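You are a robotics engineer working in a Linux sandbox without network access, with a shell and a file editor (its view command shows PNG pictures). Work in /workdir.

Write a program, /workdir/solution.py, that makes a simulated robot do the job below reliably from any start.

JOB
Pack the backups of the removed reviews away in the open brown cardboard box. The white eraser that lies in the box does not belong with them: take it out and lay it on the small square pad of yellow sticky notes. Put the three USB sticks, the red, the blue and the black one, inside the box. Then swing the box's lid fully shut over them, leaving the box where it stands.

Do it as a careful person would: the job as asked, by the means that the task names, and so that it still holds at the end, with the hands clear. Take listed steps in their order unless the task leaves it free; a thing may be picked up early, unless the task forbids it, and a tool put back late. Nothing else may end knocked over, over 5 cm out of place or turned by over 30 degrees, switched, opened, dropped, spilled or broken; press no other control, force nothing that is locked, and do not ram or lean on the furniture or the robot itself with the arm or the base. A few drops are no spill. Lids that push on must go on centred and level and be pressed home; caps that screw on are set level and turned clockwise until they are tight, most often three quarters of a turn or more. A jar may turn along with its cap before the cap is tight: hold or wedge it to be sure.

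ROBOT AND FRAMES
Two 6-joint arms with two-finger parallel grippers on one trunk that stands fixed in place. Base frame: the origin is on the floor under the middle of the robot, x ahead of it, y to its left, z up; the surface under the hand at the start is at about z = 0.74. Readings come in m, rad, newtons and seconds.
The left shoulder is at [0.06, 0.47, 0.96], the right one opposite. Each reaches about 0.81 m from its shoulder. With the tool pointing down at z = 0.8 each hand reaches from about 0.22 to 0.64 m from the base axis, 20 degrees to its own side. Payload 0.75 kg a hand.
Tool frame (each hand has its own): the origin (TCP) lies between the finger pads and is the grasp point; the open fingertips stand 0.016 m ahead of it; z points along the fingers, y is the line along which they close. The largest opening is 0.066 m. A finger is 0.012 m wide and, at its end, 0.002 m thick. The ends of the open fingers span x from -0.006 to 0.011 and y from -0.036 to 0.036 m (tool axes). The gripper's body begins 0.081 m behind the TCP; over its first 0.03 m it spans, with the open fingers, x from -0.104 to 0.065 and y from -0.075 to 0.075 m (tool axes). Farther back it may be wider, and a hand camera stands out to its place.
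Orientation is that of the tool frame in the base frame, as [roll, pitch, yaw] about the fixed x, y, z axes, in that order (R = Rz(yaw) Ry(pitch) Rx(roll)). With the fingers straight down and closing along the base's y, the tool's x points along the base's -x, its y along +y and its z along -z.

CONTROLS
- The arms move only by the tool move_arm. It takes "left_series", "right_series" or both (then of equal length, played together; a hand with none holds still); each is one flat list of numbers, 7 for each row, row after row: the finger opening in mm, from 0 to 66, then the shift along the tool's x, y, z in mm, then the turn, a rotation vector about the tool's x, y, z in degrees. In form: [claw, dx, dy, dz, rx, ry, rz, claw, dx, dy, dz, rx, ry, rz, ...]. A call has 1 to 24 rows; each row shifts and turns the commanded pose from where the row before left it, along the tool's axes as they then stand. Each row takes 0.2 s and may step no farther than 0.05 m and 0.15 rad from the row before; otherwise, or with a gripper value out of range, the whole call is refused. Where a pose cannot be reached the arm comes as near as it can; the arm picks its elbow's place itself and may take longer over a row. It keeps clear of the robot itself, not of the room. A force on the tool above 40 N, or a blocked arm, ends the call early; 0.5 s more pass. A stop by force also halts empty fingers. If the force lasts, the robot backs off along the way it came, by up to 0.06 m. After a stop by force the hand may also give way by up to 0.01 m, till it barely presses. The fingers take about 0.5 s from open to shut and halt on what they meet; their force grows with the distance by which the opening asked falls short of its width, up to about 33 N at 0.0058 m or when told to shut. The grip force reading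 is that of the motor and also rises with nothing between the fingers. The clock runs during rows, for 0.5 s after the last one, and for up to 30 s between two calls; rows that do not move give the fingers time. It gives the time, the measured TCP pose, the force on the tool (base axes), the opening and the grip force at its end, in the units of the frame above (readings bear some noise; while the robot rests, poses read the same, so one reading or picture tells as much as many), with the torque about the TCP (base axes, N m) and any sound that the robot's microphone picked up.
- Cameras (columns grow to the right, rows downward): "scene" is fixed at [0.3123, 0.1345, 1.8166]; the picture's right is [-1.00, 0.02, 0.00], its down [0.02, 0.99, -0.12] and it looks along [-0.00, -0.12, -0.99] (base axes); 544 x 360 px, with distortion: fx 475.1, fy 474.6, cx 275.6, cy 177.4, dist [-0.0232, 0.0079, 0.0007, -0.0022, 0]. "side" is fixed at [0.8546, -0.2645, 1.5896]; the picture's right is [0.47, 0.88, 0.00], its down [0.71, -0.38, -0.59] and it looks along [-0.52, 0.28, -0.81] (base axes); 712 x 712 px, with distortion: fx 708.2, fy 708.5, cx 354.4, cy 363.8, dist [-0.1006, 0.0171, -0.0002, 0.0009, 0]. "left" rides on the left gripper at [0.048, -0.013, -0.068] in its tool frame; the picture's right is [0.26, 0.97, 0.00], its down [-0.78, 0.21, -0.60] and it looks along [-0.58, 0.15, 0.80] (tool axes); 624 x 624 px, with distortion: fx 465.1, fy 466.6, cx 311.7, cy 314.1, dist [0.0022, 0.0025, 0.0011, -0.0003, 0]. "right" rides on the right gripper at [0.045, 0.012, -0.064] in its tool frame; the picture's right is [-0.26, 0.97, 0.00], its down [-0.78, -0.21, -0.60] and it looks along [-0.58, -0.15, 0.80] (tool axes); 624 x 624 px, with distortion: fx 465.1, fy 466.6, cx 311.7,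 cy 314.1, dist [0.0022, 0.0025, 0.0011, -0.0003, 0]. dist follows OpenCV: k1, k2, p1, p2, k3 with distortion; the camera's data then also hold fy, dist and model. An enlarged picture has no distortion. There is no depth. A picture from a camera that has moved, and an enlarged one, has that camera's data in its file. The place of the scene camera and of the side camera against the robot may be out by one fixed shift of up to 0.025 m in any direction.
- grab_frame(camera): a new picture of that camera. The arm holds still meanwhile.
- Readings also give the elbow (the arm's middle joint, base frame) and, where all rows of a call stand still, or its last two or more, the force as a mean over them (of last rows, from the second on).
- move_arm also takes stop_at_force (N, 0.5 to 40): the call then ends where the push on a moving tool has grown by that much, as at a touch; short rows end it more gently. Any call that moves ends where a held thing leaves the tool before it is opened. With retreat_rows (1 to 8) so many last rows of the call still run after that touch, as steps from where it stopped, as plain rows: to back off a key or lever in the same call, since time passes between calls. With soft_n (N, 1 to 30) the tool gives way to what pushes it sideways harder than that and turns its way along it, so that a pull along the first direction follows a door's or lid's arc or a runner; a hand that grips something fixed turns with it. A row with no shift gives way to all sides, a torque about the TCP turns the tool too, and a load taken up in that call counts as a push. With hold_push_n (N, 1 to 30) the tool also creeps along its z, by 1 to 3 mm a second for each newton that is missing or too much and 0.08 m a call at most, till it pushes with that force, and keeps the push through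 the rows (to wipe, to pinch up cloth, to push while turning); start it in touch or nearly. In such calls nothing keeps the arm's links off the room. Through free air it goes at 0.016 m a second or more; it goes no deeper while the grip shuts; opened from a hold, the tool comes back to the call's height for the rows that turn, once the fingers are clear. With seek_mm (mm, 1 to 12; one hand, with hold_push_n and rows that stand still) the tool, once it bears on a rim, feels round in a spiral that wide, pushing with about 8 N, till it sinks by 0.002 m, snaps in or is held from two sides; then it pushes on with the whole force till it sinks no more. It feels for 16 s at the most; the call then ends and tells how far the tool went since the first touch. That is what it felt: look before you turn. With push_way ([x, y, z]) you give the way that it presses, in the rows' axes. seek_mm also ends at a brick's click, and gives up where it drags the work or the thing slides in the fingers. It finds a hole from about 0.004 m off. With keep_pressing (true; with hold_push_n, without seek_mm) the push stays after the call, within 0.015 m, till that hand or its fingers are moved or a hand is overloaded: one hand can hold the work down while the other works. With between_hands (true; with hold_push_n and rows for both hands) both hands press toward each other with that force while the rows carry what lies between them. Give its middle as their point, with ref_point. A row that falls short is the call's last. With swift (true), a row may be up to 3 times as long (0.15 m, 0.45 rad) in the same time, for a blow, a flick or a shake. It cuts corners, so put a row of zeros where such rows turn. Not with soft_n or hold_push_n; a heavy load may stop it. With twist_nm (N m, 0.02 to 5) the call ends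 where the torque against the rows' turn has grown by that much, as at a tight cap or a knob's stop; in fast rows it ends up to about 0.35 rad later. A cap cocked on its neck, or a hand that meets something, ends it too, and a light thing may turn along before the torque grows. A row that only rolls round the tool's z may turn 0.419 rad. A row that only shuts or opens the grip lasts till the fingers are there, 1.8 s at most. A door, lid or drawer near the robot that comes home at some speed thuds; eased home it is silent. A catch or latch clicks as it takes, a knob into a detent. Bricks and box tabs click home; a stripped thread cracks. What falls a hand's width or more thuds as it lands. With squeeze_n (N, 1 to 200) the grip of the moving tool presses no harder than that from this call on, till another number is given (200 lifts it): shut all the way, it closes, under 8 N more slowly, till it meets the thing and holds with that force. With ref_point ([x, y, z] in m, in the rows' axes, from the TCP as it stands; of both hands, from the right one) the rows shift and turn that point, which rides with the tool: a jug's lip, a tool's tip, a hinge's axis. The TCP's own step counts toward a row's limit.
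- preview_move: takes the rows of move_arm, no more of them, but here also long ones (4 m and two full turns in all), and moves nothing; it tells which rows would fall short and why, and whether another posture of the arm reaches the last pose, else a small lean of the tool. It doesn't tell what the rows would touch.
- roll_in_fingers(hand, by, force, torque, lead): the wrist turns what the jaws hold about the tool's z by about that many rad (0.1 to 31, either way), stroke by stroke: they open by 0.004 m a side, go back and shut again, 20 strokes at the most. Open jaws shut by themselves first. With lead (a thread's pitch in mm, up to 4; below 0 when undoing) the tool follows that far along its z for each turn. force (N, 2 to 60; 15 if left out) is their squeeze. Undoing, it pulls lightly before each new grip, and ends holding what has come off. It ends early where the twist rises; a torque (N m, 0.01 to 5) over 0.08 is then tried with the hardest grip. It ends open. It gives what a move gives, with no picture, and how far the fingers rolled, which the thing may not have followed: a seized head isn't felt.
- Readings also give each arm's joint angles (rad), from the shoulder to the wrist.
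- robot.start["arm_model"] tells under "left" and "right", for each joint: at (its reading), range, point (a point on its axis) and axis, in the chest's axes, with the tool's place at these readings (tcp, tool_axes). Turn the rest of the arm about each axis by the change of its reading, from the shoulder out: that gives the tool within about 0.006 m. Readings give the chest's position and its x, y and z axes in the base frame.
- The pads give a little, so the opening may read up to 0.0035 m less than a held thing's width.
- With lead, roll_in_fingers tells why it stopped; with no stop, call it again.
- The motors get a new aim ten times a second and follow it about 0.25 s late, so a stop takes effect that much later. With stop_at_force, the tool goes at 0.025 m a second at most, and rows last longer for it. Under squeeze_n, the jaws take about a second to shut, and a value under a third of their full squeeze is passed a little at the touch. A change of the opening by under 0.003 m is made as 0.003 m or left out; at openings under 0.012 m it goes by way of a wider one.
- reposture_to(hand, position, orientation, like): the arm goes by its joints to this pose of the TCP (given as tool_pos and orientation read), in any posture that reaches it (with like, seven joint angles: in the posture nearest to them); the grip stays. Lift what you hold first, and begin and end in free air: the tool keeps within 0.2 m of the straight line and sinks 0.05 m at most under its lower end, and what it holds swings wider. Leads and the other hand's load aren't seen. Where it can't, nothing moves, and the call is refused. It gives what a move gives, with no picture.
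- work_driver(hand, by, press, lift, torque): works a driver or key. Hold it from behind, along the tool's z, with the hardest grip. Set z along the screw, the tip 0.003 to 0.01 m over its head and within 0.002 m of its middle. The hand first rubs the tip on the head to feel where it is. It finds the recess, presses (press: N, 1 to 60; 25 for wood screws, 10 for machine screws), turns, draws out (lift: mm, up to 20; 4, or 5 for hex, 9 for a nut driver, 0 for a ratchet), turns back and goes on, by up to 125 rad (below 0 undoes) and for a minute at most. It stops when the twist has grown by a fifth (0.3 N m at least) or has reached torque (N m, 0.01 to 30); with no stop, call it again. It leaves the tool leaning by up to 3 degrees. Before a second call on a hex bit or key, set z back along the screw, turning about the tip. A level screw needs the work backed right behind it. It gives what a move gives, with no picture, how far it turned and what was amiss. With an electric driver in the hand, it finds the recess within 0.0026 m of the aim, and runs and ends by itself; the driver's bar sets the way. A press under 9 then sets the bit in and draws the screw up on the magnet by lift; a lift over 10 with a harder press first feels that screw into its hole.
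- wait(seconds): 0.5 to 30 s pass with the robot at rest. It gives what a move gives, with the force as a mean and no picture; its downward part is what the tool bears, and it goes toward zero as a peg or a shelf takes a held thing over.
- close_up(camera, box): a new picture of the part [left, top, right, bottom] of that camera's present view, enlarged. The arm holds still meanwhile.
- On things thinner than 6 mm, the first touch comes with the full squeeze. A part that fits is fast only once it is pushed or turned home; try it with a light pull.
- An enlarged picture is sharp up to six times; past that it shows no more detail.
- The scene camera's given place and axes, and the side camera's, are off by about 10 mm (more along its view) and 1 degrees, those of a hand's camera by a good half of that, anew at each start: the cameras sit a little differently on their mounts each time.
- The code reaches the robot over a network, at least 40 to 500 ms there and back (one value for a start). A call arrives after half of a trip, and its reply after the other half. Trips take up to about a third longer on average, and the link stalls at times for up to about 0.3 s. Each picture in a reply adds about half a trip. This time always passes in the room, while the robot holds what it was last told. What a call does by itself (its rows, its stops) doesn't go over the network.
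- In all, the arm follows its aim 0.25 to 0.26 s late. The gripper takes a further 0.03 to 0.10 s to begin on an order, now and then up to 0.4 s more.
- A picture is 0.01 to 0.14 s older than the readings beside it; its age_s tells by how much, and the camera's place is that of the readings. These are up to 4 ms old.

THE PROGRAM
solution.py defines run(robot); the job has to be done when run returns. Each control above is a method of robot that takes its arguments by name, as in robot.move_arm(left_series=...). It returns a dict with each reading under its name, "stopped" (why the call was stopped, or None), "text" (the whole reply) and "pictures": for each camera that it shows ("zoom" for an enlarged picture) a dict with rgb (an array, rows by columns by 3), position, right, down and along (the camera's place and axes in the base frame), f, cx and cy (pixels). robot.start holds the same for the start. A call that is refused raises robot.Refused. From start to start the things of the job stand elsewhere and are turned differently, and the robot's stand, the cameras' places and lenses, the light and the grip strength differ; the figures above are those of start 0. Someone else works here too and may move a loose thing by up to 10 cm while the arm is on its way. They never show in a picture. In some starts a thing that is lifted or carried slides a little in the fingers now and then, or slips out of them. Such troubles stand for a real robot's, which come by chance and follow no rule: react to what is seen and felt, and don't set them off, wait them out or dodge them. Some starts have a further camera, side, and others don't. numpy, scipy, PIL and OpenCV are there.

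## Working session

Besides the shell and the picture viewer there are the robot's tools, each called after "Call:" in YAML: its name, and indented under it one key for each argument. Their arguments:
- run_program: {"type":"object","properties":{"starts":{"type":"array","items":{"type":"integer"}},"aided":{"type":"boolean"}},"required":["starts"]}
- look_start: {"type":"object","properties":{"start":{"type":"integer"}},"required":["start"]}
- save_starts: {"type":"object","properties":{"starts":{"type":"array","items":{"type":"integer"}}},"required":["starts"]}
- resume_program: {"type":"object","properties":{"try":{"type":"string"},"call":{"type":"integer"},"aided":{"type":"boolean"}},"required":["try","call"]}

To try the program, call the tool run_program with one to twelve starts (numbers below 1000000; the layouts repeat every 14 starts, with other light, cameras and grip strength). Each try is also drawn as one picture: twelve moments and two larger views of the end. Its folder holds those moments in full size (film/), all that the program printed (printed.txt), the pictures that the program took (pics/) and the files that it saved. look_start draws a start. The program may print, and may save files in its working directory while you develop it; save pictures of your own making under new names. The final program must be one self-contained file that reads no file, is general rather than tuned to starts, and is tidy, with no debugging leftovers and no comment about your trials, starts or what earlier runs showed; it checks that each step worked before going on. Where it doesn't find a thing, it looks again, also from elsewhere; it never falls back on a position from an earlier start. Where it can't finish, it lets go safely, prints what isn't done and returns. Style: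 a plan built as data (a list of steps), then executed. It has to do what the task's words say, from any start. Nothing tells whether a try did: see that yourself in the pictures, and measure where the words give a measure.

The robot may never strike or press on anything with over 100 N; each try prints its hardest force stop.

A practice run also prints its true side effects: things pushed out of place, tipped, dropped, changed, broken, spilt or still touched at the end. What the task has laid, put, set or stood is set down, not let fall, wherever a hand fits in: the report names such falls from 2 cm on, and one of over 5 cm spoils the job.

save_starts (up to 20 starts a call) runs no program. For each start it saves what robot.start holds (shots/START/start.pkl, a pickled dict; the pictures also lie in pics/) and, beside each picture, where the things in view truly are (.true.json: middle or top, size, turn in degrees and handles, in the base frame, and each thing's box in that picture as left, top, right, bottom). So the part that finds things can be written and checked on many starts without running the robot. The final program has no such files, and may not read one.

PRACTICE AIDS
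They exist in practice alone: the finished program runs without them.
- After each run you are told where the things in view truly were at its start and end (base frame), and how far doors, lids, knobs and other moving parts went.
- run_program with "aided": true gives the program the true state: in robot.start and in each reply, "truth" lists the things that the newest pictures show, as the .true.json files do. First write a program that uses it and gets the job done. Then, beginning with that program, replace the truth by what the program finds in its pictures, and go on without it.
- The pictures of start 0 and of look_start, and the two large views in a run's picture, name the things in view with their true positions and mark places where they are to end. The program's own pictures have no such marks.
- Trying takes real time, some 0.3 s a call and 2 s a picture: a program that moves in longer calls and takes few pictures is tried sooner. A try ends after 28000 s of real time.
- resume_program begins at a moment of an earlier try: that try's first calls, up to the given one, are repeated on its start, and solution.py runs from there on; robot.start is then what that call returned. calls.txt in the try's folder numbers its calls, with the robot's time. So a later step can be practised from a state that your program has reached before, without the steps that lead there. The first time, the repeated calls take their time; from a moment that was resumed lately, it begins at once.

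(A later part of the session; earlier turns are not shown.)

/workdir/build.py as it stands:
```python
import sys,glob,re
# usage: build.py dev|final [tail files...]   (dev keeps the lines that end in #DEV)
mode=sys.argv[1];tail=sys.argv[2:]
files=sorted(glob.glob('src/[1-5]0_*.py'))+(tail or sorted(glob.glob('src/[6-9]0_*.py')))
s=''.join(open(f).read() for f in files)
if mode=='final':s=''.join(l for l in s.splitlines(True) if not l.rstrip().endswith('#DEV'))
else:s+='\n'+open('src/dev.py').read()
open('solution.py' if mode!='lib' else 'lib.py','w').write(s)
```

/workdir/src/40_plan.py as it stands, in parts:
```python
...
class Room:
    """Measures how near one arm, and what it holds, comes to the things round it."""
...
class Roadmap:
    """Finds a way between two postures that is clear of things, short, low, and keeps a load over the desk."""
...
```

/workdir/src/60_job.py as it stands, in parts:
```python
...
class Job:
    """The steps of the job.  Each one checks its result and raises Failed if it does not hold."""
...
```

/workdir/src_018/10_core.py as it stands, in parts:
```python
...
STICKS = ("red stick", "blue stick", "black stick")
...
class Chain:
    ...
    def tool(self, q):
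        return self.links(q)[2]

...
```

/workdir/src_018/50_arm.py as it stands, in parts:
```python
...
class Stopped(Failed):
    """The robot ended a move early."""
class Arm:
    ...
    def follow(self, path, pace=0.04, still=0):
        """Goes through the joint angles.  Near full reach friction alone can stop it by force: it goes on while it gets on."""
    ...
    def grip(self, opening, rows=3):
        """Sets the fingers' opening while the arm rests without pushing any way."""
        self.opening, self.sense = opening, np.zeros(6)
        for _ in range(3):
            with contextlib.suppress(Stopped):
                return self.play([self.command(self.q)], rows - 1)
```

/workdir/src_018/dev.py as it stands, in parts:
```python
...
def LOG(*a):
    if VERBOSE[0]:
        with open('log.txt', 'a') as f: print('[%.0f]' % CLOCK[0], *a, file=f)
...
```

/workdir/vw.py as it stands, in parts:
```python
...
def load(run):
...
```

Call:
run_program:
  starts: [126,127,128,129,130,131,132]

```text
start 126: the program ran to its end; ended at 329 s after 175 calls; force stops 0; side effects: none; picture: runs/019_start126/film.png
truly, at the start (base frame, m): eraser middle [0.399, 0.014, 0.75], turned -74.0 degrees; sticky notes middle [0.505, 0.243, 0.745], turned 152.0 degrees; usb stick middle [0.397, 0.24, 0.744], turned 37.0 degrees; cardboard box middle [0.399, 0.054, 0.777], turned -90.0 degrees; usb stick middle [0.321, -0.138, 0.744], turned -122.0 degrees; usb stick middle [0.544, -0.28, 0.744], turned -14.0 degrees; box lid middle [0.482, 0.054, 0.888], turned to 105.0 degrees (shut 0.0, open 110.0)
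truly, at the end (base frame, m): eraser middle [0.506, 0.242, 0.756], turned 103.0 degrees; sticky notes middle [0.504, 0.243, 0.745], turned 152.0 degrees; usb stick middle [0.382, 0.097, 0.748], turned -177.0 degrees; cardboard box middle [0.403, 0.055, 0.777], turned -90.0 degrees; usb stick middle [0.39, 0.065, 0.748], turned 180.0 degrees; usb stick middle [0.406, 0.027, 0.748], turned 0.0 degrees; box lid middle [0.394, 0.054, 0.815], turned to -0.0 degrees (shut 0.0, open 110.0)
truly, parts that move: box lid turns from 0 (shut) to 110 (open) degrees: 105 at the start, 0 to 105.3 on the way, -0 at the end; down arrow key slides from 0 (shut) to 1 (open) mm: -0 at the start, -0 to -0 on the way, -0 at the end; right arrow key slides from 0 (shut) to 1 (open) mm: -0 at the start, -0 to -0 on the way, -0 at the end; up arrow key slides from 0 (shut) to 1 (open) mm: -0 at the start, -0 to -0 on the way, -0 at the end; right shift key slides from 0 (shut) to 1 (open) mm: -0 at the start, -0 to -0 on the way, -0 at the end; enter key slides from 0 (shut) to 1 (open) mm: -0 at the start, -0 to -0 on the way, -0 at the end; quote key slides from 0 (shut) to 1 (open) mm: -0 at the start, -0 to -0 on the way, -0 at the end; right bracket key slides from 0 (shut) to 1 (open) mm: -0 at the start, -0 to -0 on the way, -0 at the end
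Done: the eraser is on the pad, the sticks are in the box and the lid is shut.

start 127: the program ran to its end; ended at 389 s after 188 calls; force stops 0; side effects: none; picture: runs/019_start127/film.png
truly, at the start (base frame, m): eraser middle [0.421, 0.014, 0.75], turned -175.0 degrees; sticky notes middle [0.401, 0.319, 0.745], turned 17.0 degrees; usb stick middle [0.41, 0.182, 0.744], turned -173.0 degrees; cardboard box middle [0.46, 0.007, 0.777], turned 169.0 degrees; usb stick middle [0.318, -0.097, 0.744], turned 2.0 degrees; usb stick middle [0.47, -0.145, 0.744], turned 21.0 degrees; box lid middle [0.444, -0.075, 0.888], turned to 105.0 degrees (shut 0.0, open 110.0)
truly, at the end (base frame, m): eraser middle [0.403, 0.318, 0.756], turned -175.0 degrees; sticky notes middle [0.401, 0.319, 0.745], turned 17.0 degrees; usb stick middle [0.422, 0.014, 0.748], turned -102.0 degrees; cardboard box middle [0.463, 0.006, 0.777], turned 169.0 degrees; usb stick middle [0.507, -0.018, 0.748], turned -53.0 degrees; usb stick middle [0.471, 0.017, 0.748], turned 54.0 degrees; box lid middle [0.465, 0.015, 0.815], turned to -0.0 degrees (shut 0.0, open 110.0)
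truly, parts that move: box lid turns from 0 (shut) to 110 (open) degrees: 105 at the start, -0 to 105.1 on the way, -0 at the end; down arrow key slides from 0 (shut) to 1 (open) mm: -0 at the start, -0 to -0 on the way, -0 at the end; right arrow key slides from 0 (shut) to 1 (open) mm: -0 at the start, -0 to -0 on the way, -0 at the end; up arrow key slides from 0 (shut) to 1 (open) mm: -0 at the start, -0 to -0 on the way, -0 at the end; right shift key slides from 0 (shut) to 1 (open) mm: -0 at the start, -0 to -0 on the way, -0 at the end; quote key slides from 0 (shut) to 1 (open) mm: -0 at the start, -0 to -0 on the way, -0 at the end; enter key slides from 0 (shut) to 1 (open) mm: -0 at the start, -0 to -0 on the way, -0 at the end; mouse back button slides from 0 (shut) to 1 (open) mm: -0 at the start, -0 to -0 on the way, -0 at the end
Done: the eraser is on the pad, the sticks are in the box and the lid is shut.

start 128: the program ran to its end; ended at 340 s after 180 calls; force stops 0; side effects: none; picture: runs/019_start128/film.png
truly, at the start (base frame, m): eraser middle [0.431, 0.079, 0.75], turned 100.0 degrees; sticky notes middle [0.456, 0.205, 0.745], turned -156.0 degrees; usb stick middle [0.379, 0.294, 0.744], turned 82.0 degrees; cardboard box middle [0.427, 0.039, 0.777], turned 84.0 degrees; usb stick middle [0.344, -0.215, 0.744], turned 90.0 degrees; usb stick middle [0.44, -0.167, 0.744], turned -164.0 degrees; box lid middle [0.344, 0.048, 0.888], turned to 105.0 degrees (shut 0.0, open 110.0)
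truly, at the end (base frame, m): eraser middle [0.458, 0.203, 0.756], turned -85.0 degrees; sticky notes middle [0.456, 0.205, 0.745], turned -156.0 degrees; usb stick middle [0.443, 0.067, 0.748], turned 26.0 degrees; cardboard box middle [0.435, 0.038, 0.777], turned 84.0 degrees; usb stick middle [0.435, 0.012, 0.748], turned 169.0 degrees; usb stick middle [0.438, 0.031, 0.755], turned -139.0 degrees; box lid middle [0.444, 0.037, 0.815], turned to -0.0 degrees (shut 0.0, open 110.0)
truly, parts that move: box lid turns from 0 (shut) to 110 (open) degrees: 105 at the start, -0 to 105.7 on the way, -0 at the end; right arrow key slides from 0 (shut) to 1 (open) mm: -0 at the start, -0 to -0 on the way, -0 at the end; mouse back button slides from 0 (shut) to 1 (open) mm: -0 at the start, -0 to -0 on the way, -0 at the end; down arrow key slides from 0 (shut) to 1 (open) mm: -0 at the start, -0 to -0 on the way, -0 at the end; right shift key slides from 0 (shut) to 1 (open) mm: -0 at the start, -0 to -0 on the way, -0 at the end; mouse forward button slides from 0 (shut) to 1 (open) mm: -0 at the start, -0 to -0 on the way, -0 at the end; up arrow key slides from 0 (shut) to 1 (open) mm: -0 at the start, -0 to -0 on the way, -0 at the end; enter key slides from 0 (shut) to 1 (open) mm: -0 at the start, -0 to -0 on the way, -0 at the end
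Done: the eraser is on the pad, the sticks are in the box and the lid is shut.

start 129: the program ran to its end; ended at 328 s after 179 calls; force stops 0; side effects: none; picture: runs/019_start129/film.png
truly, at the start (base frame, m): eraser middle [0.41, 0.091, 0.75], turned 110.0 degrees; sticky notes middle [0.48, 0.316, 0.745], turned -149.0 degrees; usb stick middle [0.337, 0.268, 0.744], turned -52.0 degrees; cardboard box middle [0.413, 0.051, 0.777], turned 94.0 degrees; usb stick middle [0.343, -0.141, 0.744], turned 132.0 degrees; usb stick middle [0.518, -0.199, 0.744], turned -140.0 degrees; box lid middle [0.33, 0.045, 0.888], turned to 105.0 degrees (shut 0.0, open 110.0)
truly, at the end (base frame, m): eraser middle [0.481, 0.319, 0.756], turned -65.0 degrees; sticky notes middle [0.48, 0.316, 0.745], turned -149.0 degrees; usb stick middle [0.417, 0.045, 0.748], turned -170.0 degrees; cardboard box middle [0.416, 0.04, 0.777], turned 93.0 degrees; usb stick middle [0.435, 0.09, 0.748], turned 47.0 degrees; usb stick middle [0.433, 0.019, 0.748], turned -175.0 degrees; box lid middle [0.425, 0.041, 0.815], turned to -0.0 degrees (shut 0.0, open 110.0)
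truly, parts that move: box lid turns from 0 (shut) to 110 (open) degrees: 105 at the start, -0 to 105.9 on the way, -0 at the end; down arrow key slides from 0 (shut) to 1 (open) mm: -0 at the start, -0 to -0 on the way, -0 at the end; right arrow key slides from 0 (shut) to 1 (open) mm: -0 at the start, -0 to -0 on the way, -0 at the end; up arrow key slides from 0 (shut) to 1 (open) mm: -0 at the start, -0 to -0 on the way, -0 at the end; right shift key slides from 0 (shut) to 1 (open) mm: -0 at the start, -0 to -0 on the way, -0 at the end; function key slides from 0 (shut) to 1 (open) mm: -0 at the start, -0 to -0 on the way, -0 at the end; quote key slides from 0 (shut) to 1 (open) mm: -0 at the start, -0 to -0 on the way, -0 at the end; letter f key slides from 0 (shut) to 1 (open) mm: -0 at the start, -0 to -0 on the way, -0 at the end
Done: the eraser is on the pad, the sticks are in the box and the lid is shut.

start 130: the program ran to its end; ended at 471 s after 255 calls; force stops 0; side effects: none; picture: runs/019_start130/film.png
truly, at the start (base frame, m): eraser middle [0.454, 0.045, 0.75], turned 130.0 degrees; sticky notes middle [0.454, 0.236, 0.745], turned -88.0 degrees; usb stick middle [0.283, 0.201, 0.744], turned 49.0 degrees; cardboard box middle [0.47, 0.008, 0.777], turned 114.0 degrees; usb stick middle [0.284, -0.125, 0.744], turned 152.0 degrees; usb stick middle [0.436, -0.167, 0.744], turned -141.0 degrees; box lid middle [0.394, -0.025, 0.888], turned to 105.0 degrees (shut 0.0, open 110.0)
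truly, at the end (base frame, m): eraser middle [0.456, 0.235, 0.756], turned 148.0 degrees; sticky notes middle [0.454, 0.236, 0.745], turned -87.0 degrees; usb stick middle [0.49, -0.014, 0.748], turned 158.0 degrees; cardboard box middle [0.471, 0.007, 0.777], turned 113.0 degrees; usb stick middle [0.471, 0.024, 0.748], turned 158.0 degrees; usb stick middle [0.453, 0.0, 0.753], turned -130.0 degrees; box lid middle [0.48, 0.011, 0.815], turned to -0.0 degrees (shut 0.0, open 110.0)
truly, parts that move: box lid turns from 0 (shut) to 110 (open) degrees: 105 at the start, -0 to 105.3 on the way, -0 at the end; right arrow key slides from 0 (shut) to 1 (open) mm: -0 at the start, -0 to -0 on the way, -0 at the end; down arrow key slides from 0 (shut) to 1 (open) mm: -0 at the start, -0 to -0 on the way, -0 at the end; right shift key slides from 0 (shut) to 1 (open) mm: -0 at the start, -0 to -0 on the way, -0 at the end; up arrow key slides from 0 (shut) to 1 (open) mm: -0 at the start, -0 to -0 on the way, -0 at the end; mouse back button slides from 0 (shut) to 1 (open) mm: -0 at the start, -0 to -0 on the way, -0 at the end; enter key slides from 0 (shut) to 1 (open) mm: -0 at the start, -0 to -0 on the way, -0 at the end; quote key slides from 0 (shut) to 1 (open) mm: -0 at the start, -0 to -0 on the way, -0 at the end
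lay the eraser on the pad: the eraser lies 0.06 m from where it was
Done: the eraser is on the pad, the sticks are in the box and the lid is shut.

start 131: the program ran to its end; ended at 377 s after 195 calls; force stops 0; side effects: none; picture: runs/019_start131/film.png
truly, at the start (base frame, m): eraser middle [0.478, 0.051, 0.75], turned 36.0 degrees; sticky notes middle [0.46, 0.35, 0.745], turned -43.0 degrees; usb stick middle [0.257, 0.258, 0.744], turned -107.0 degrees; cardboard box middle [0.44, 0.038, 0.777], turned 20.0 degrees; usb stick middle [0.432, -0.098, 0.744], turned -160.0 degrees; usb stick middle [0.406, -0.238, 0.744], turned -138.0 degrees; box lid middle [0.412, 0.116, 0.888], turned to 105.0 degrees (shut 0.0, open 110.0)
truly, at the end (base frame, m): eraser middle [0.459, 0.348, 0.756], turned -146.0 degrees; sticky notes middle [0.46, 0.35, 0.745], turned -43.0 degrees; usb stick middle [0.448, 0.017, 0.748], turned -52.0 degrees; cardboard box middle [0.441, 0.036, 0.777], turned 20.0 degrees; usb stick middle [0.462, 0.044, 0.753], turned -150.0 degrees; usb stick middle [0.405, 0.024, 0.748], turned 110.0 degrees; box lid middle [0.444, 0.027, 0.815], turned to -0.0 degrees (shut 0.0, open 110.0)
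truly, parts that move: box lid turns from 0 (shut) to 110 (open) degrees: 105 at the start, -0 to 105.1 on the way, -0 at the end; down arrow key slides from 0 (shut) to 1 (open) mm: -0 at the start, -0 to -0 on the way, -0 at the end; right arrow key slides from 0 (shut) to 1 (open) mm: -0 at the start, -0 to -0 on the way, -0 at the end; up arrow key slides from 0 (shut) to 1 (open) mm: -0 at the start, -0 to -0 on the way, -0 at the end; right shift key slides from 0 (shut) to 1 (open) mm: -0 at the start, -0 to -0 on the way, -0 at the end; quote key slides from 0 (shut) to 1 (open) mm: -0 at the start, -0 to -0 on the way, -0 at the end; enter key slides from 0 (shut) to 1 (open) mm: -0 at the start, -0 to -0 on the way, -0 at the end; letter g key slides from 0 (shut) to 1 (open) mm: -0 at the start, -0 to -0 on the way, -0 at the end
put the blue stick in the box: the blue stick lies 0.10 m from where it was
Done: the eraser is on the pad, the sticks are in the box and the lid is shut.

start 132: the program ran to its end; ended at 365 s after 188 calls; force stops 0; side effects: none; picture: runs/019_start132/film.png
truly, at the start (base frame, m): eraser middle [0.427, 0.044, 0.75], turned 131.0 degrees; sticky notes middle [0.466, 0.209, 0.745], turned 173.0 degrees; usb stick middle [0.331, 0.23, 0.744], turned -25.0 degrees; cardboard box middle [0.444, 0.008, 0.777], turned 115.0 degrees; usb stick middle [0.502, -0.256, 0.744], turned -1.0 degrees; usb stick middle [0.524, -0.204, 0.744], turned 44.0 degrees; box lid middle [0.368, -0.027, 0.888], turned to 105.0 degrees (shut 0.0, open 110.0)
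truly, at the end (base frame, m): eraser middle [0.468, 0.209, 0.756], turned 119.0 degrees; sticky notes middle [0.466, 0.209, 0.745], turned 173.0 degrees; usb stick middle [0.455, 0.003, 0.748], turned 46.0 degrees; cardboard box middle [0.448, 0.004, 0.777], turned 115.0 degrees; usb stick middle [0.449, 0.001, 0.757], turned -175.0 degrees; usb stick middle [0.449, 0.041, 0.748], turned 4.0 degrees; box lid middle [0.456, 0.007, 0.815], turned to -0.0 degrees (shut 0.0, open 110.0)
truly, parts that move: box lid turns from 0 (shut) to 110 (open) degrees: 105 at the start, -0 to 105.7 on the way, -0 at the end; right arrow key slides from 0 (shut) to 1 (open) mm: -0 at the start, -0 to -0 on the way, -0 at the end; down arrow key slides from 0 (shut) to 1 (open) mm: -0 at the start, -0 to -0 on the way, -0 at the end; mouse back button slides from 0 (shut) to 1 (open) mm: -0 at the start, -0 to -0 on the way, -0 at the end; right shift key slides from 0 (shut) to 1 (open) mm: -0 at the start, -0 to -0 on the way, -0 at the end; up arrow key slides from 0 (shut) to 1 (open) mm: -0 at the start, -0 to -0 on the way, -0 at the end; mouse forward button slides from 0 (shut) to 1 (open) mm: -0 at the start, -0 to -0 on the way, -0 at the end; enter key slides from 0 (shut) to 1 (open) mm: -0 at the start, -0 to -0 on the way, -0 at the end
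Done: the eraser is on the pad, the sticks are in the box and the lid is shut.
```

View /workdir/runs/019_start129/film.png

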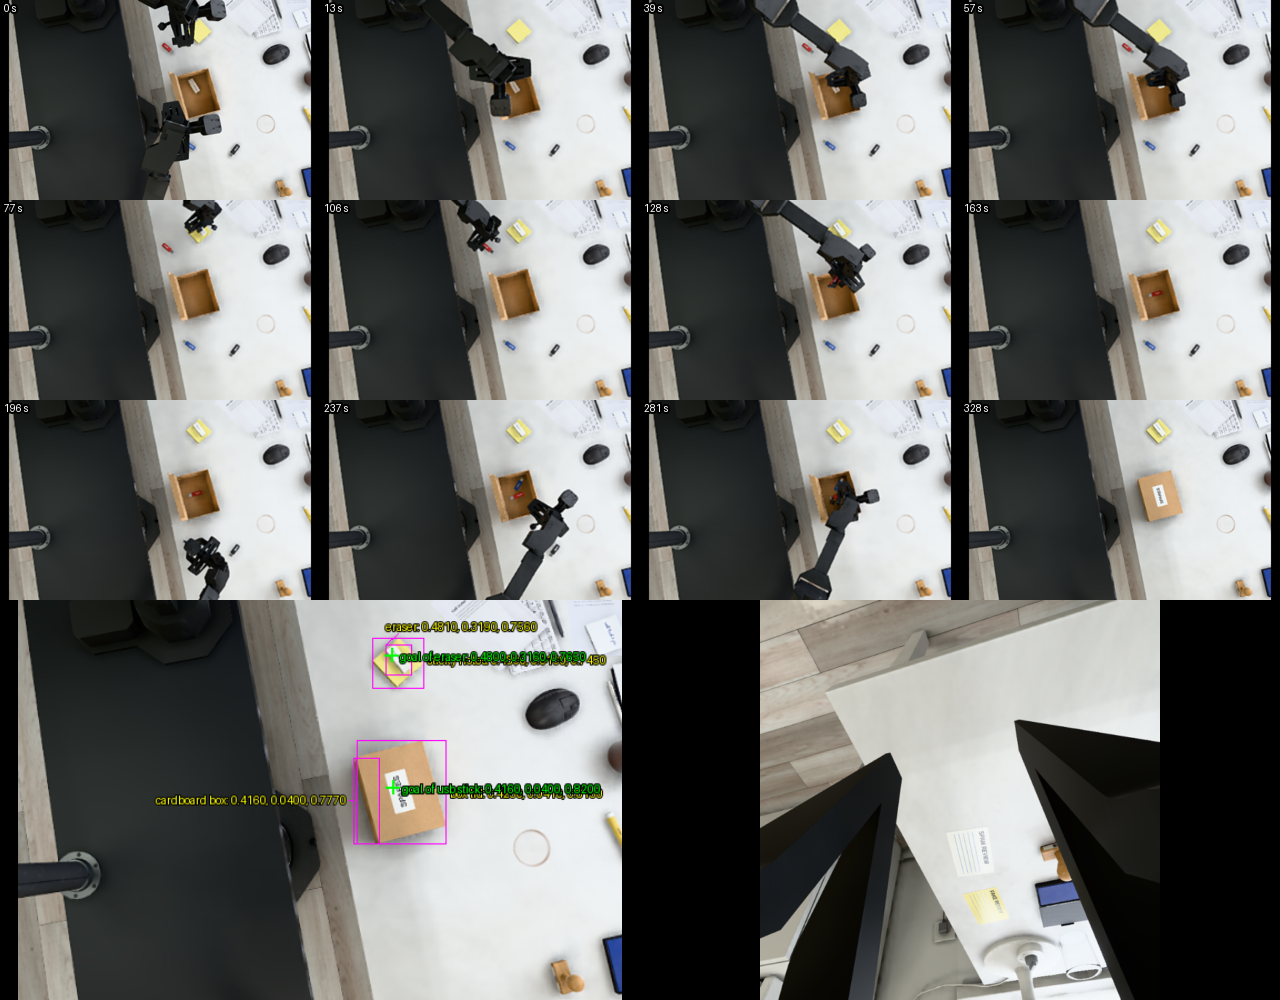

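```bash
cd /workdir && grep -v "fuse\|cover\|path\|settle" runs/019_start129/log.txt | cut -c1-220 | head -90; cat vw.py | head -40; cat pl.sh
```

```text
[0] ===== find the box and the things
[10] mount left 106 [-0.006  -0.0001 -0.0024 -0.0045  0.0027 -0.004 ]
[27]     right [0. 0. 0. 0. 0. 0.] sd [0.02  0.015 0.02  0.04  0.045 0.05 ]
[27]     left [-0.0026 -0.0015 -0.0113  0.0511  0.0326  0.0524] sd [0.012  0.0091 0.01   0.0052 0.0054 0.0111]
[27]     box [ 0.4195  0.0541 94.4908  1.8496] sd [0.0057 0.0053 0.0122 0.007 ]
[27]     pad [ 0.4894  0.3277 31.105  -0.    ] sd [0.0063 0.0065 0.0215 0.0005]
[27]     eraser [  0.4181   0.095  110.0551   0.004 ] sd [0.0061 0.0059 0.027  0.0005]
[27]     red stick [  0.3366   0.281  127.2243   0.    ] sd [0.0062 0.006  0.0457 0.0005]
[27]     blue stick [  0.354   -0.1485 133.6002   0.    ] sd [0.0073 0.0058 0.0411 0.0005]
[27]     black stick [ 0.5347 -0.197  39.6551  0.    ] sd [0.0077 0.0066 0.042  0.0005]
[27] ===== look at the pad
[33] ===== lay the eraser on the pad
[33] route left 10.1 0.0 [0.0078 0.0076 0.0676 1.    ] [0.141  0.148  0.0759 1.    ]
[33] put eraser left pad 10.108848898543691 [ 0.7958 -0.0002  0.     -0.2642  0.0235 -0.1127  0.0129  0.0103  0.0061] [0.0078 0.0076 0.0676 1.    ]
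[39] check box left True misfit 0.049
[39] strayed 0.0018799396241757113
[47] strayed 0.0005264805949842176
[53] touch [1.  2.2 1.5] [-11.6  14.7   9. ]
[53] down [1.  2.2 1.5] [-11.6  14.7   9. ]
[54] gripped 0.021
[57] grip eraser 63 63 4.8 [-0.0015  0.     -0.0042  0.003   0.0059 -0.0126]
[57] down [-0.      0.      1.4568  0.0008 -0.0002 -0.     -0.      0.    ] [0.1364 0.1456 0.0737 1.    ]
[68] grip eraser 39 62 0.9 [ 0.0002 -0.0005 -0.0009  0.0004  0.0063  0.0099]
[68] check box left False misfit 0.000
[80] touch [0.7 0.9 2.5] [ 1.7 -1.8  6. ]
[82] touch [0.6 1.3 1.2] [-14.2   5.4   9.9]
[82] down [0.6 1.3 1.2] [-14.2   5.4   9.9]
[86] check box left False misfit 0.000
[86] ===== choose the sticks' places in the box
[86] ===== put the red stick in the box
[86] route left 0.9 4.2 [0.1101 0.101  0.0332 1.    ] [0.0169 0.0221 0.0709 0.0012]
[86] put red stick left box 0.9139510088586074 [-0.6181 -0.0006 -0.     -0.0277  0.1227  0.0075  0.03    0.0003  0.0004] [0.1101 0.101  0.0332 1.    ]
[100] check box left False misfit 0.000
[100] strayed 0.005029600538510443
[109] strayed 0.0006612113651320954
[118] touch [ 0.2 -0.4  1.4] [-3.7  2.7  6.3]
[118] down [ 0.2 -0.4  1.4] [-3.7  2.7  6.3]
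[120] gripped 0.0168
[122] grip red stick 44 44 1.5 [ 0.0007 -0.0002 -0.0012 -0.0037  0.0366 -0.0189]
[122] down [ 0.0058 -0.0062 -1.575   0.008  -0.0332 -0.0055  0.0054  0.    ] [0.0163 0.0222 0.0703 0.0011]
[130] grip red stick 44 46 2.6 [-0.0007  0.0001  0.0027 -0.0004 -0.0742  0.0083]
[130] check box left True misfit 0.004
[140] touch [ 1.2 -0.2  2.5] [-14.5  14.3   8.4]
[141] down [ 2.  -1.3  2.1] [-11.8  13.8   8.2]
[146] check box left True misfit 0.003
[146] ===== put the blue stick in the box
[146] route right 2.0 17.1 [0.0823 0.0586 0.0261 1.    ] [ 0.0086  0.0074  0.048  -0.0032]
[146] route left 14.2 8.2 [0.016  0.0106 0.0218 1.    ] [0.0153 0.0145 0.0637 0.0062]
[146] relay right 0.8 4.7 18.8 [ 0.355  -0.1169 -1.1544  0.    ]
[167] mount right 118 [ 0.0009  0.0016 -0.0023 -0.0103 -0.001   0.0058]
[180] put blue stick right box 2.0122992354073626 [-0.35   -0.0001  0.     -0.     -0.5133 -0.0039  0.03   -0.0001 -0.0003] [0.0823 0.0586 0.0261 1.    ]
[186] check box right True misfit 0.000
[186] strayed 0.0029694312992557116
[193] strayed 0.0016997540316489655
[201] touch [1.5 1.4 1.8] [-4.4 -3.6  8.1]
[201] down [1.5 1.4 1.8] [-4.4 -3.6  8.1]
[202] gripped 0.0168
[205] grip blue stick 39 41 0.2 [-0.0008  0.0002 -0.0003  0.0022 -0.0107 -0.0033]
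[205] down [ 0.0336 -0.0174 -0.8221  0.1228  0.2008 -0.0039 -0.007   0.    ] [ 0.0077  0.0061  0.0482 -0.0022]
[212] grip blue stick 40 41 0.5 [-0.     -0.0003  0.0002  0.008   0.0008  0.0053]
[212] check box right True misfit 0.003
[225] touch [-1.9  5.2  5.6] [-14.4 -18.3   7.4]
[226] touch [-2.2  4.9  2. ] [12.1 20.6  7.1]
[226] down [-2.2  4.9  2. ] [12.1 20.6  7.1]
[232] check box right True misfit 0.006
[232] ===== put the black stick in the box
[232] route right 0.6 6.1 [0.0965 0.1388 0.0595 1.    ] [0.0093 0.0116 0.0633 0.0105]
[232] put black stick right box 0.6416569124333813 [-0.3634  0.      0.     -0.     -0.0718  0.0006  0.03    0.0002  0.0001] [0.0965 0.1388 0.0595 1.    ]
[239] check box right False misfit 0.000
[239] strayed 0.005901467771752693
[246] strayed 0.00043208165985701344
[256] touch [-0.8  0.8  1.8] [-12.5  -6.4   8.1]
[256] down [-0.8  0.8  1.8] [-12.5  -6.4   8.1]
[258] gripped 0.0168
[260] grip black stick 40 43 0.6 [ 0.0002 -0.     -0.0009 -0.0011  0.0415  0.0088]
[260] down [-0.0237 -0.0177 -1.5635 -0.0036  0.1457 -0.005  -0.0052  0.    ] [0.009  0.0117 0.0626 0.011 ]
[266] grip black stick 38 44 0.1 [ 0.     -0.0002 -0.      0.0017  0.0045  0.0037]
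[266] check box right True misfit 0.011
[277] touch [2.3 1.8 4.3] [-16.  -19.7   8.4]
[278] touch [2.5 2.1 3.3] [4.6 6.4 9.8]
[279] down [2.3 2.1 3.3] [18.4 20.5  9.4]
[285] check box right True misfit 0.012
[285] ===== see that the three sticks are in the box
[293] check box left True misfit 0.008
[293] ===== shut the lid
[293] lid left 1.2771740484490777 [ 0.0037  0.1099 -3.07   -0.3276 -0.0721 -0.1344  0.0925]
[301] check box left True misfit 0.000
[311] touch [ 0.8 -0.1  4.4] [ 0.2 -1.1 10.6]
[312] down [ 1.  -0.1  4.2] [-6.7  6.4 11.6]
[318] lid 0.9201787403743595 0.3842914233938398
# usage: vw.py RUN out cols size idx...   (idx = call numbers of pictures; none = all)
from lib import *
import sys,glob,json,os
def load(run):
    V=pickle.load(open(run+'/views.pkl','rb'))
    if '009_' in run:V=[v for i,v in enumerate(V) if i==0 or not (v[0]==V[i-1][0] and np.array_equal(v[1],V[i-1][1]))]
    files=[f for f in sorted(glob.glob(run+'/pics/*.png')) if not os.path.basename(f).startswith('000') and 'zoom' not in f]
    st=pickle.load(open('shots/14/start.pkl','rb'));out={}
    for f,(cam,read,arms,wd,ld,t) in zip(files,V):
        assert cam in f,(cam,f)
        W=World.__new__(World);W.__dict__=dict(wd)
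        if W.chain is None:W.chain={h:Chain(st,h) for h in HANDS}
        else:
            ch={}
            for h in HANDS:ch[h]=Chain.__new__(Chain);ch[h].__dict__=W.chain[h]
            W.chain=ch
        p=json.load(open(f[:-3]+'json'));p['rgb']=cv2.imread(f)[:,:,::-1].copy()
        v=View(cam,p,W.cast[cam]);v.rgb=p['rgb'];out[int(os.path.basename(f).split('_')[0])]=(v,W,arms,ld,t)
    return out
def draw(im,u,c):
    for p in u:
        if len(p)>8:
            cv2.polylines(im,[cv2.convexHull(np.int32(np.clip(p,-1e4,1e4)*16))],True,c,1,cv2.LINE_AA,4);continue
        for i in range(8):
            for b in(1,2,4):
                if not i&b:cv2.line(im,tuple(np.int32(np.clip(p[i],-1e4,1e4)*16)),tuple(np.int32(np.clip(p[i+b],-1e4,1e4)*16)),c,1,cv2.LINE_AA,4)
if __name__=='__main__':
    D=load(sys.argv[1]);cols=int(sys.argv[3]);S=int(sys.argv[4]);ims=[]
    for i in ([int(a) for a in sys.argv[5:]] or D):
        v,W,arms,ld,t=D[i];k=S/v.size.max();im=cv2.resize(v.rgb[:,:,::-1],None,fx=k,fy=k,interpolation=cv2.INTER_AREA if k<1 else cv2.INTER_CUBIC)
        f=lambda u:(u+.5)*k-.5
        for n in SIZE:
            if n in W and n not in[l[0] for l in ld.values()]:
                if (apply(inverse(W.camera(v)),W.corners(n))[:,2]>0.01).all():draw(im,f(W.pixels(v,n)),(0,255,0) if n!='box' else (255,0,0))
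        if v.camera in HANDS:
            M=inverse(W.mount[v.camera]);draw(im,f(v.project(apply(M,finger_corners(arms[v.camera][1])))),(0,0,255))
            if v.camera in ld:n,g=ld[v.camera][:2];draw(im,f(v.project(apply(M@g,core(n)),ROUNDING[n])),(255,0,255))
        cv2.putText(im,'%d %s %.0fs'%(i,v.camera,t),(5,20),0,.6,(0,0,255),2)
        ims.append(cv2.copyMakeBorder(im,0,S-im.shape[0],0,S-im.shape[1],0))
    while len(ims)%cols:ims.append(ims[0]*0)
#!/bin/bash
# list picture call numbers of a run between times
python3 - "$@" <<'P'
from vw import *
D=load(sys.argv[1]);print(*[i for i in D if float(sys.argv[2])<=D[i][4]<=float(sys.argv[3]) and (len(sys.argv)<5 or D[i][0].camera in sys.argv[4:])])
P
```

```bash
cd /workdir && python3 build.py lib /dev/null && cat > bx.py <<'E'
from vw import *
for run in sys.argv[1:]:
    V=pickle.load(open(run+'/views.pkl','rb'));last=None;print(run)
    for cam,read,arms,wd,ld,t in V:
        if 'box' in wd['slots']:
            b=wd['mean'][wd['slots']['box']]
            if last is None or np.abs(b-last)[:2].max()>0.002:print('  before %s at %.0f'%(cam,t),np.round(b[:2]*1000,1),np.round(np.degrees(b[2:]),1));last=b
E
python3 bx.py runs/019_start129 runs/019_start128 runs/017_start106; ls runs/019_start129 runs/019_start129/film
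```

```text
runs/019_start129
  before left at 13 [418.5  49.1] [ 94.4 105.6]
  before left at 17 [421.4  52.8] [ 94.2 106. ]
  before left at 47 [415.5  55.9] [ 94.9 105.6]
  before left at 146 [412.4  53.5] [ 95.  105.4]
  before right at 176 [411.2  50.5] [ 94.4 105.4]
  before right at 239 [412.9  47.2] [ 93.7 105.6]
  before right at 285 [413.6  43.7] [ 93.9 105.6]
  before left at 293 [412.8  41.2] [ 93.8 105.6]
  before left at 318 [414.8  42.9] [94.1  0. ]
  before left at 322 [417.8  43.3] [93.9  0.9]
runs/019_start128
  before left at 12 [436.5  22.7] [ 83.7 106.7]
  before left at 16 [431.3  26.7] [ 83.2 106.2]
  before left at 23 [433.6  27.5] [ 83.  106.4]
  before left at 26 [431.2  27.8] [ 83.1 106.3]
  before left at 51 [429.1  31.3] [ 83.9 105.8]
  before left at 105 [428.7  34. ] [ 83.7 105.7]
  before right at 165 [432.1  29.9] [ 84.5 105.6]
  before right at 169 [434.6  31.8] [ 84.8 105.6]
  before right at 252 [436.4  36.2] [ 84.4 105.7]
  before left at 334 [442.2  32.6] [84.  -1.1]
runs/017_start106
  before left at 12 [431.9  87.8] [271. 105.]
  before left at 16 [434.1  88.4] [271.  104.6]
  before left at 26 [438.1  89.8] [270.9 104.5]
  before left at 53 [438.2  87.2] [271.3 104.1]
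  before left at 139 [443.2  84.7] [271.6 104. ]
  before right at 161 [445.3  81.4] [271.9 104. ]
  before right at 164 [448.6  84.3] [272.3 104.1]
  before left at 417 [453.4  84.7] [272.5 103.4]
  before left at 437 [449.8  84.3] [272.5   0.8]
runs/019_start129:
calls.txt
film
film.png
log.txt
moves.pkl
pics
printed.txt
solution.py
views.pkl

runs/019_start129/film:
00_0s.png
01_13s.png
02_39s.png
03_57s.png
04_77s.png
05_106s.png
06_128s.png
07_163s.png
08_196s.png
09_237s.png
10_281s.png
11_328s.png
```

```bash
cd /workdir && cat > src/x5.py <<'E'

# fault injection: lets the load go part way through the carry, once for the eraser and once for one stick
_travel = Job.travel
def travel(self, hand, q):
    if not hasattr(self, 'pending'):
        seed = int(abs(self.robot.start['left_tool_pos'][0] * 1e4) + abs(self.robot.start['right_tool_pos'][1] * 1e4) * 7)
        r = np.random.default_rng(seed)
        self.pending = {'eraser': r.choice([0.0, 0.45, 0.6, 0.75, 1.0]), STICKS[r.integers(3)]: r.choice([0.0, 0.3, 0.6, 1.0])}
    if hand in self.load and self.load[hand][0] in self.pending:
        name = self.load[hand][0]; share = self.pending.pop(name); arm = self.arms[hand]
        room = Room(self.world, hand, *self.load[hand])
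        path = np.vstack([arm.q, Roadmap(room, arm.q, q, arm.width).path()])
        at = share * (len(path) - 1); k = min(int(at), len(path) - 2)
        if share: arm.follow(list(path[1:k + 1]) + [path[k] + (at - k) * (path[k + 1] - path[k])], 0.028)
        print('INJECTED drop of', name, share, arm.tool[:3, 3])
        LOG('INJECTED drop of', name, share, arm.tool[:3, 3])
        arm.grip(arm.width + 0.008); arm.grip(0.0)
        raise Stopped('the held thing left the tool')
    _travel(self, hand, q)
Job.travel = travel
E
python3 build.py dev src/60_job.py src/x5.py
```

```text
(no output)
```

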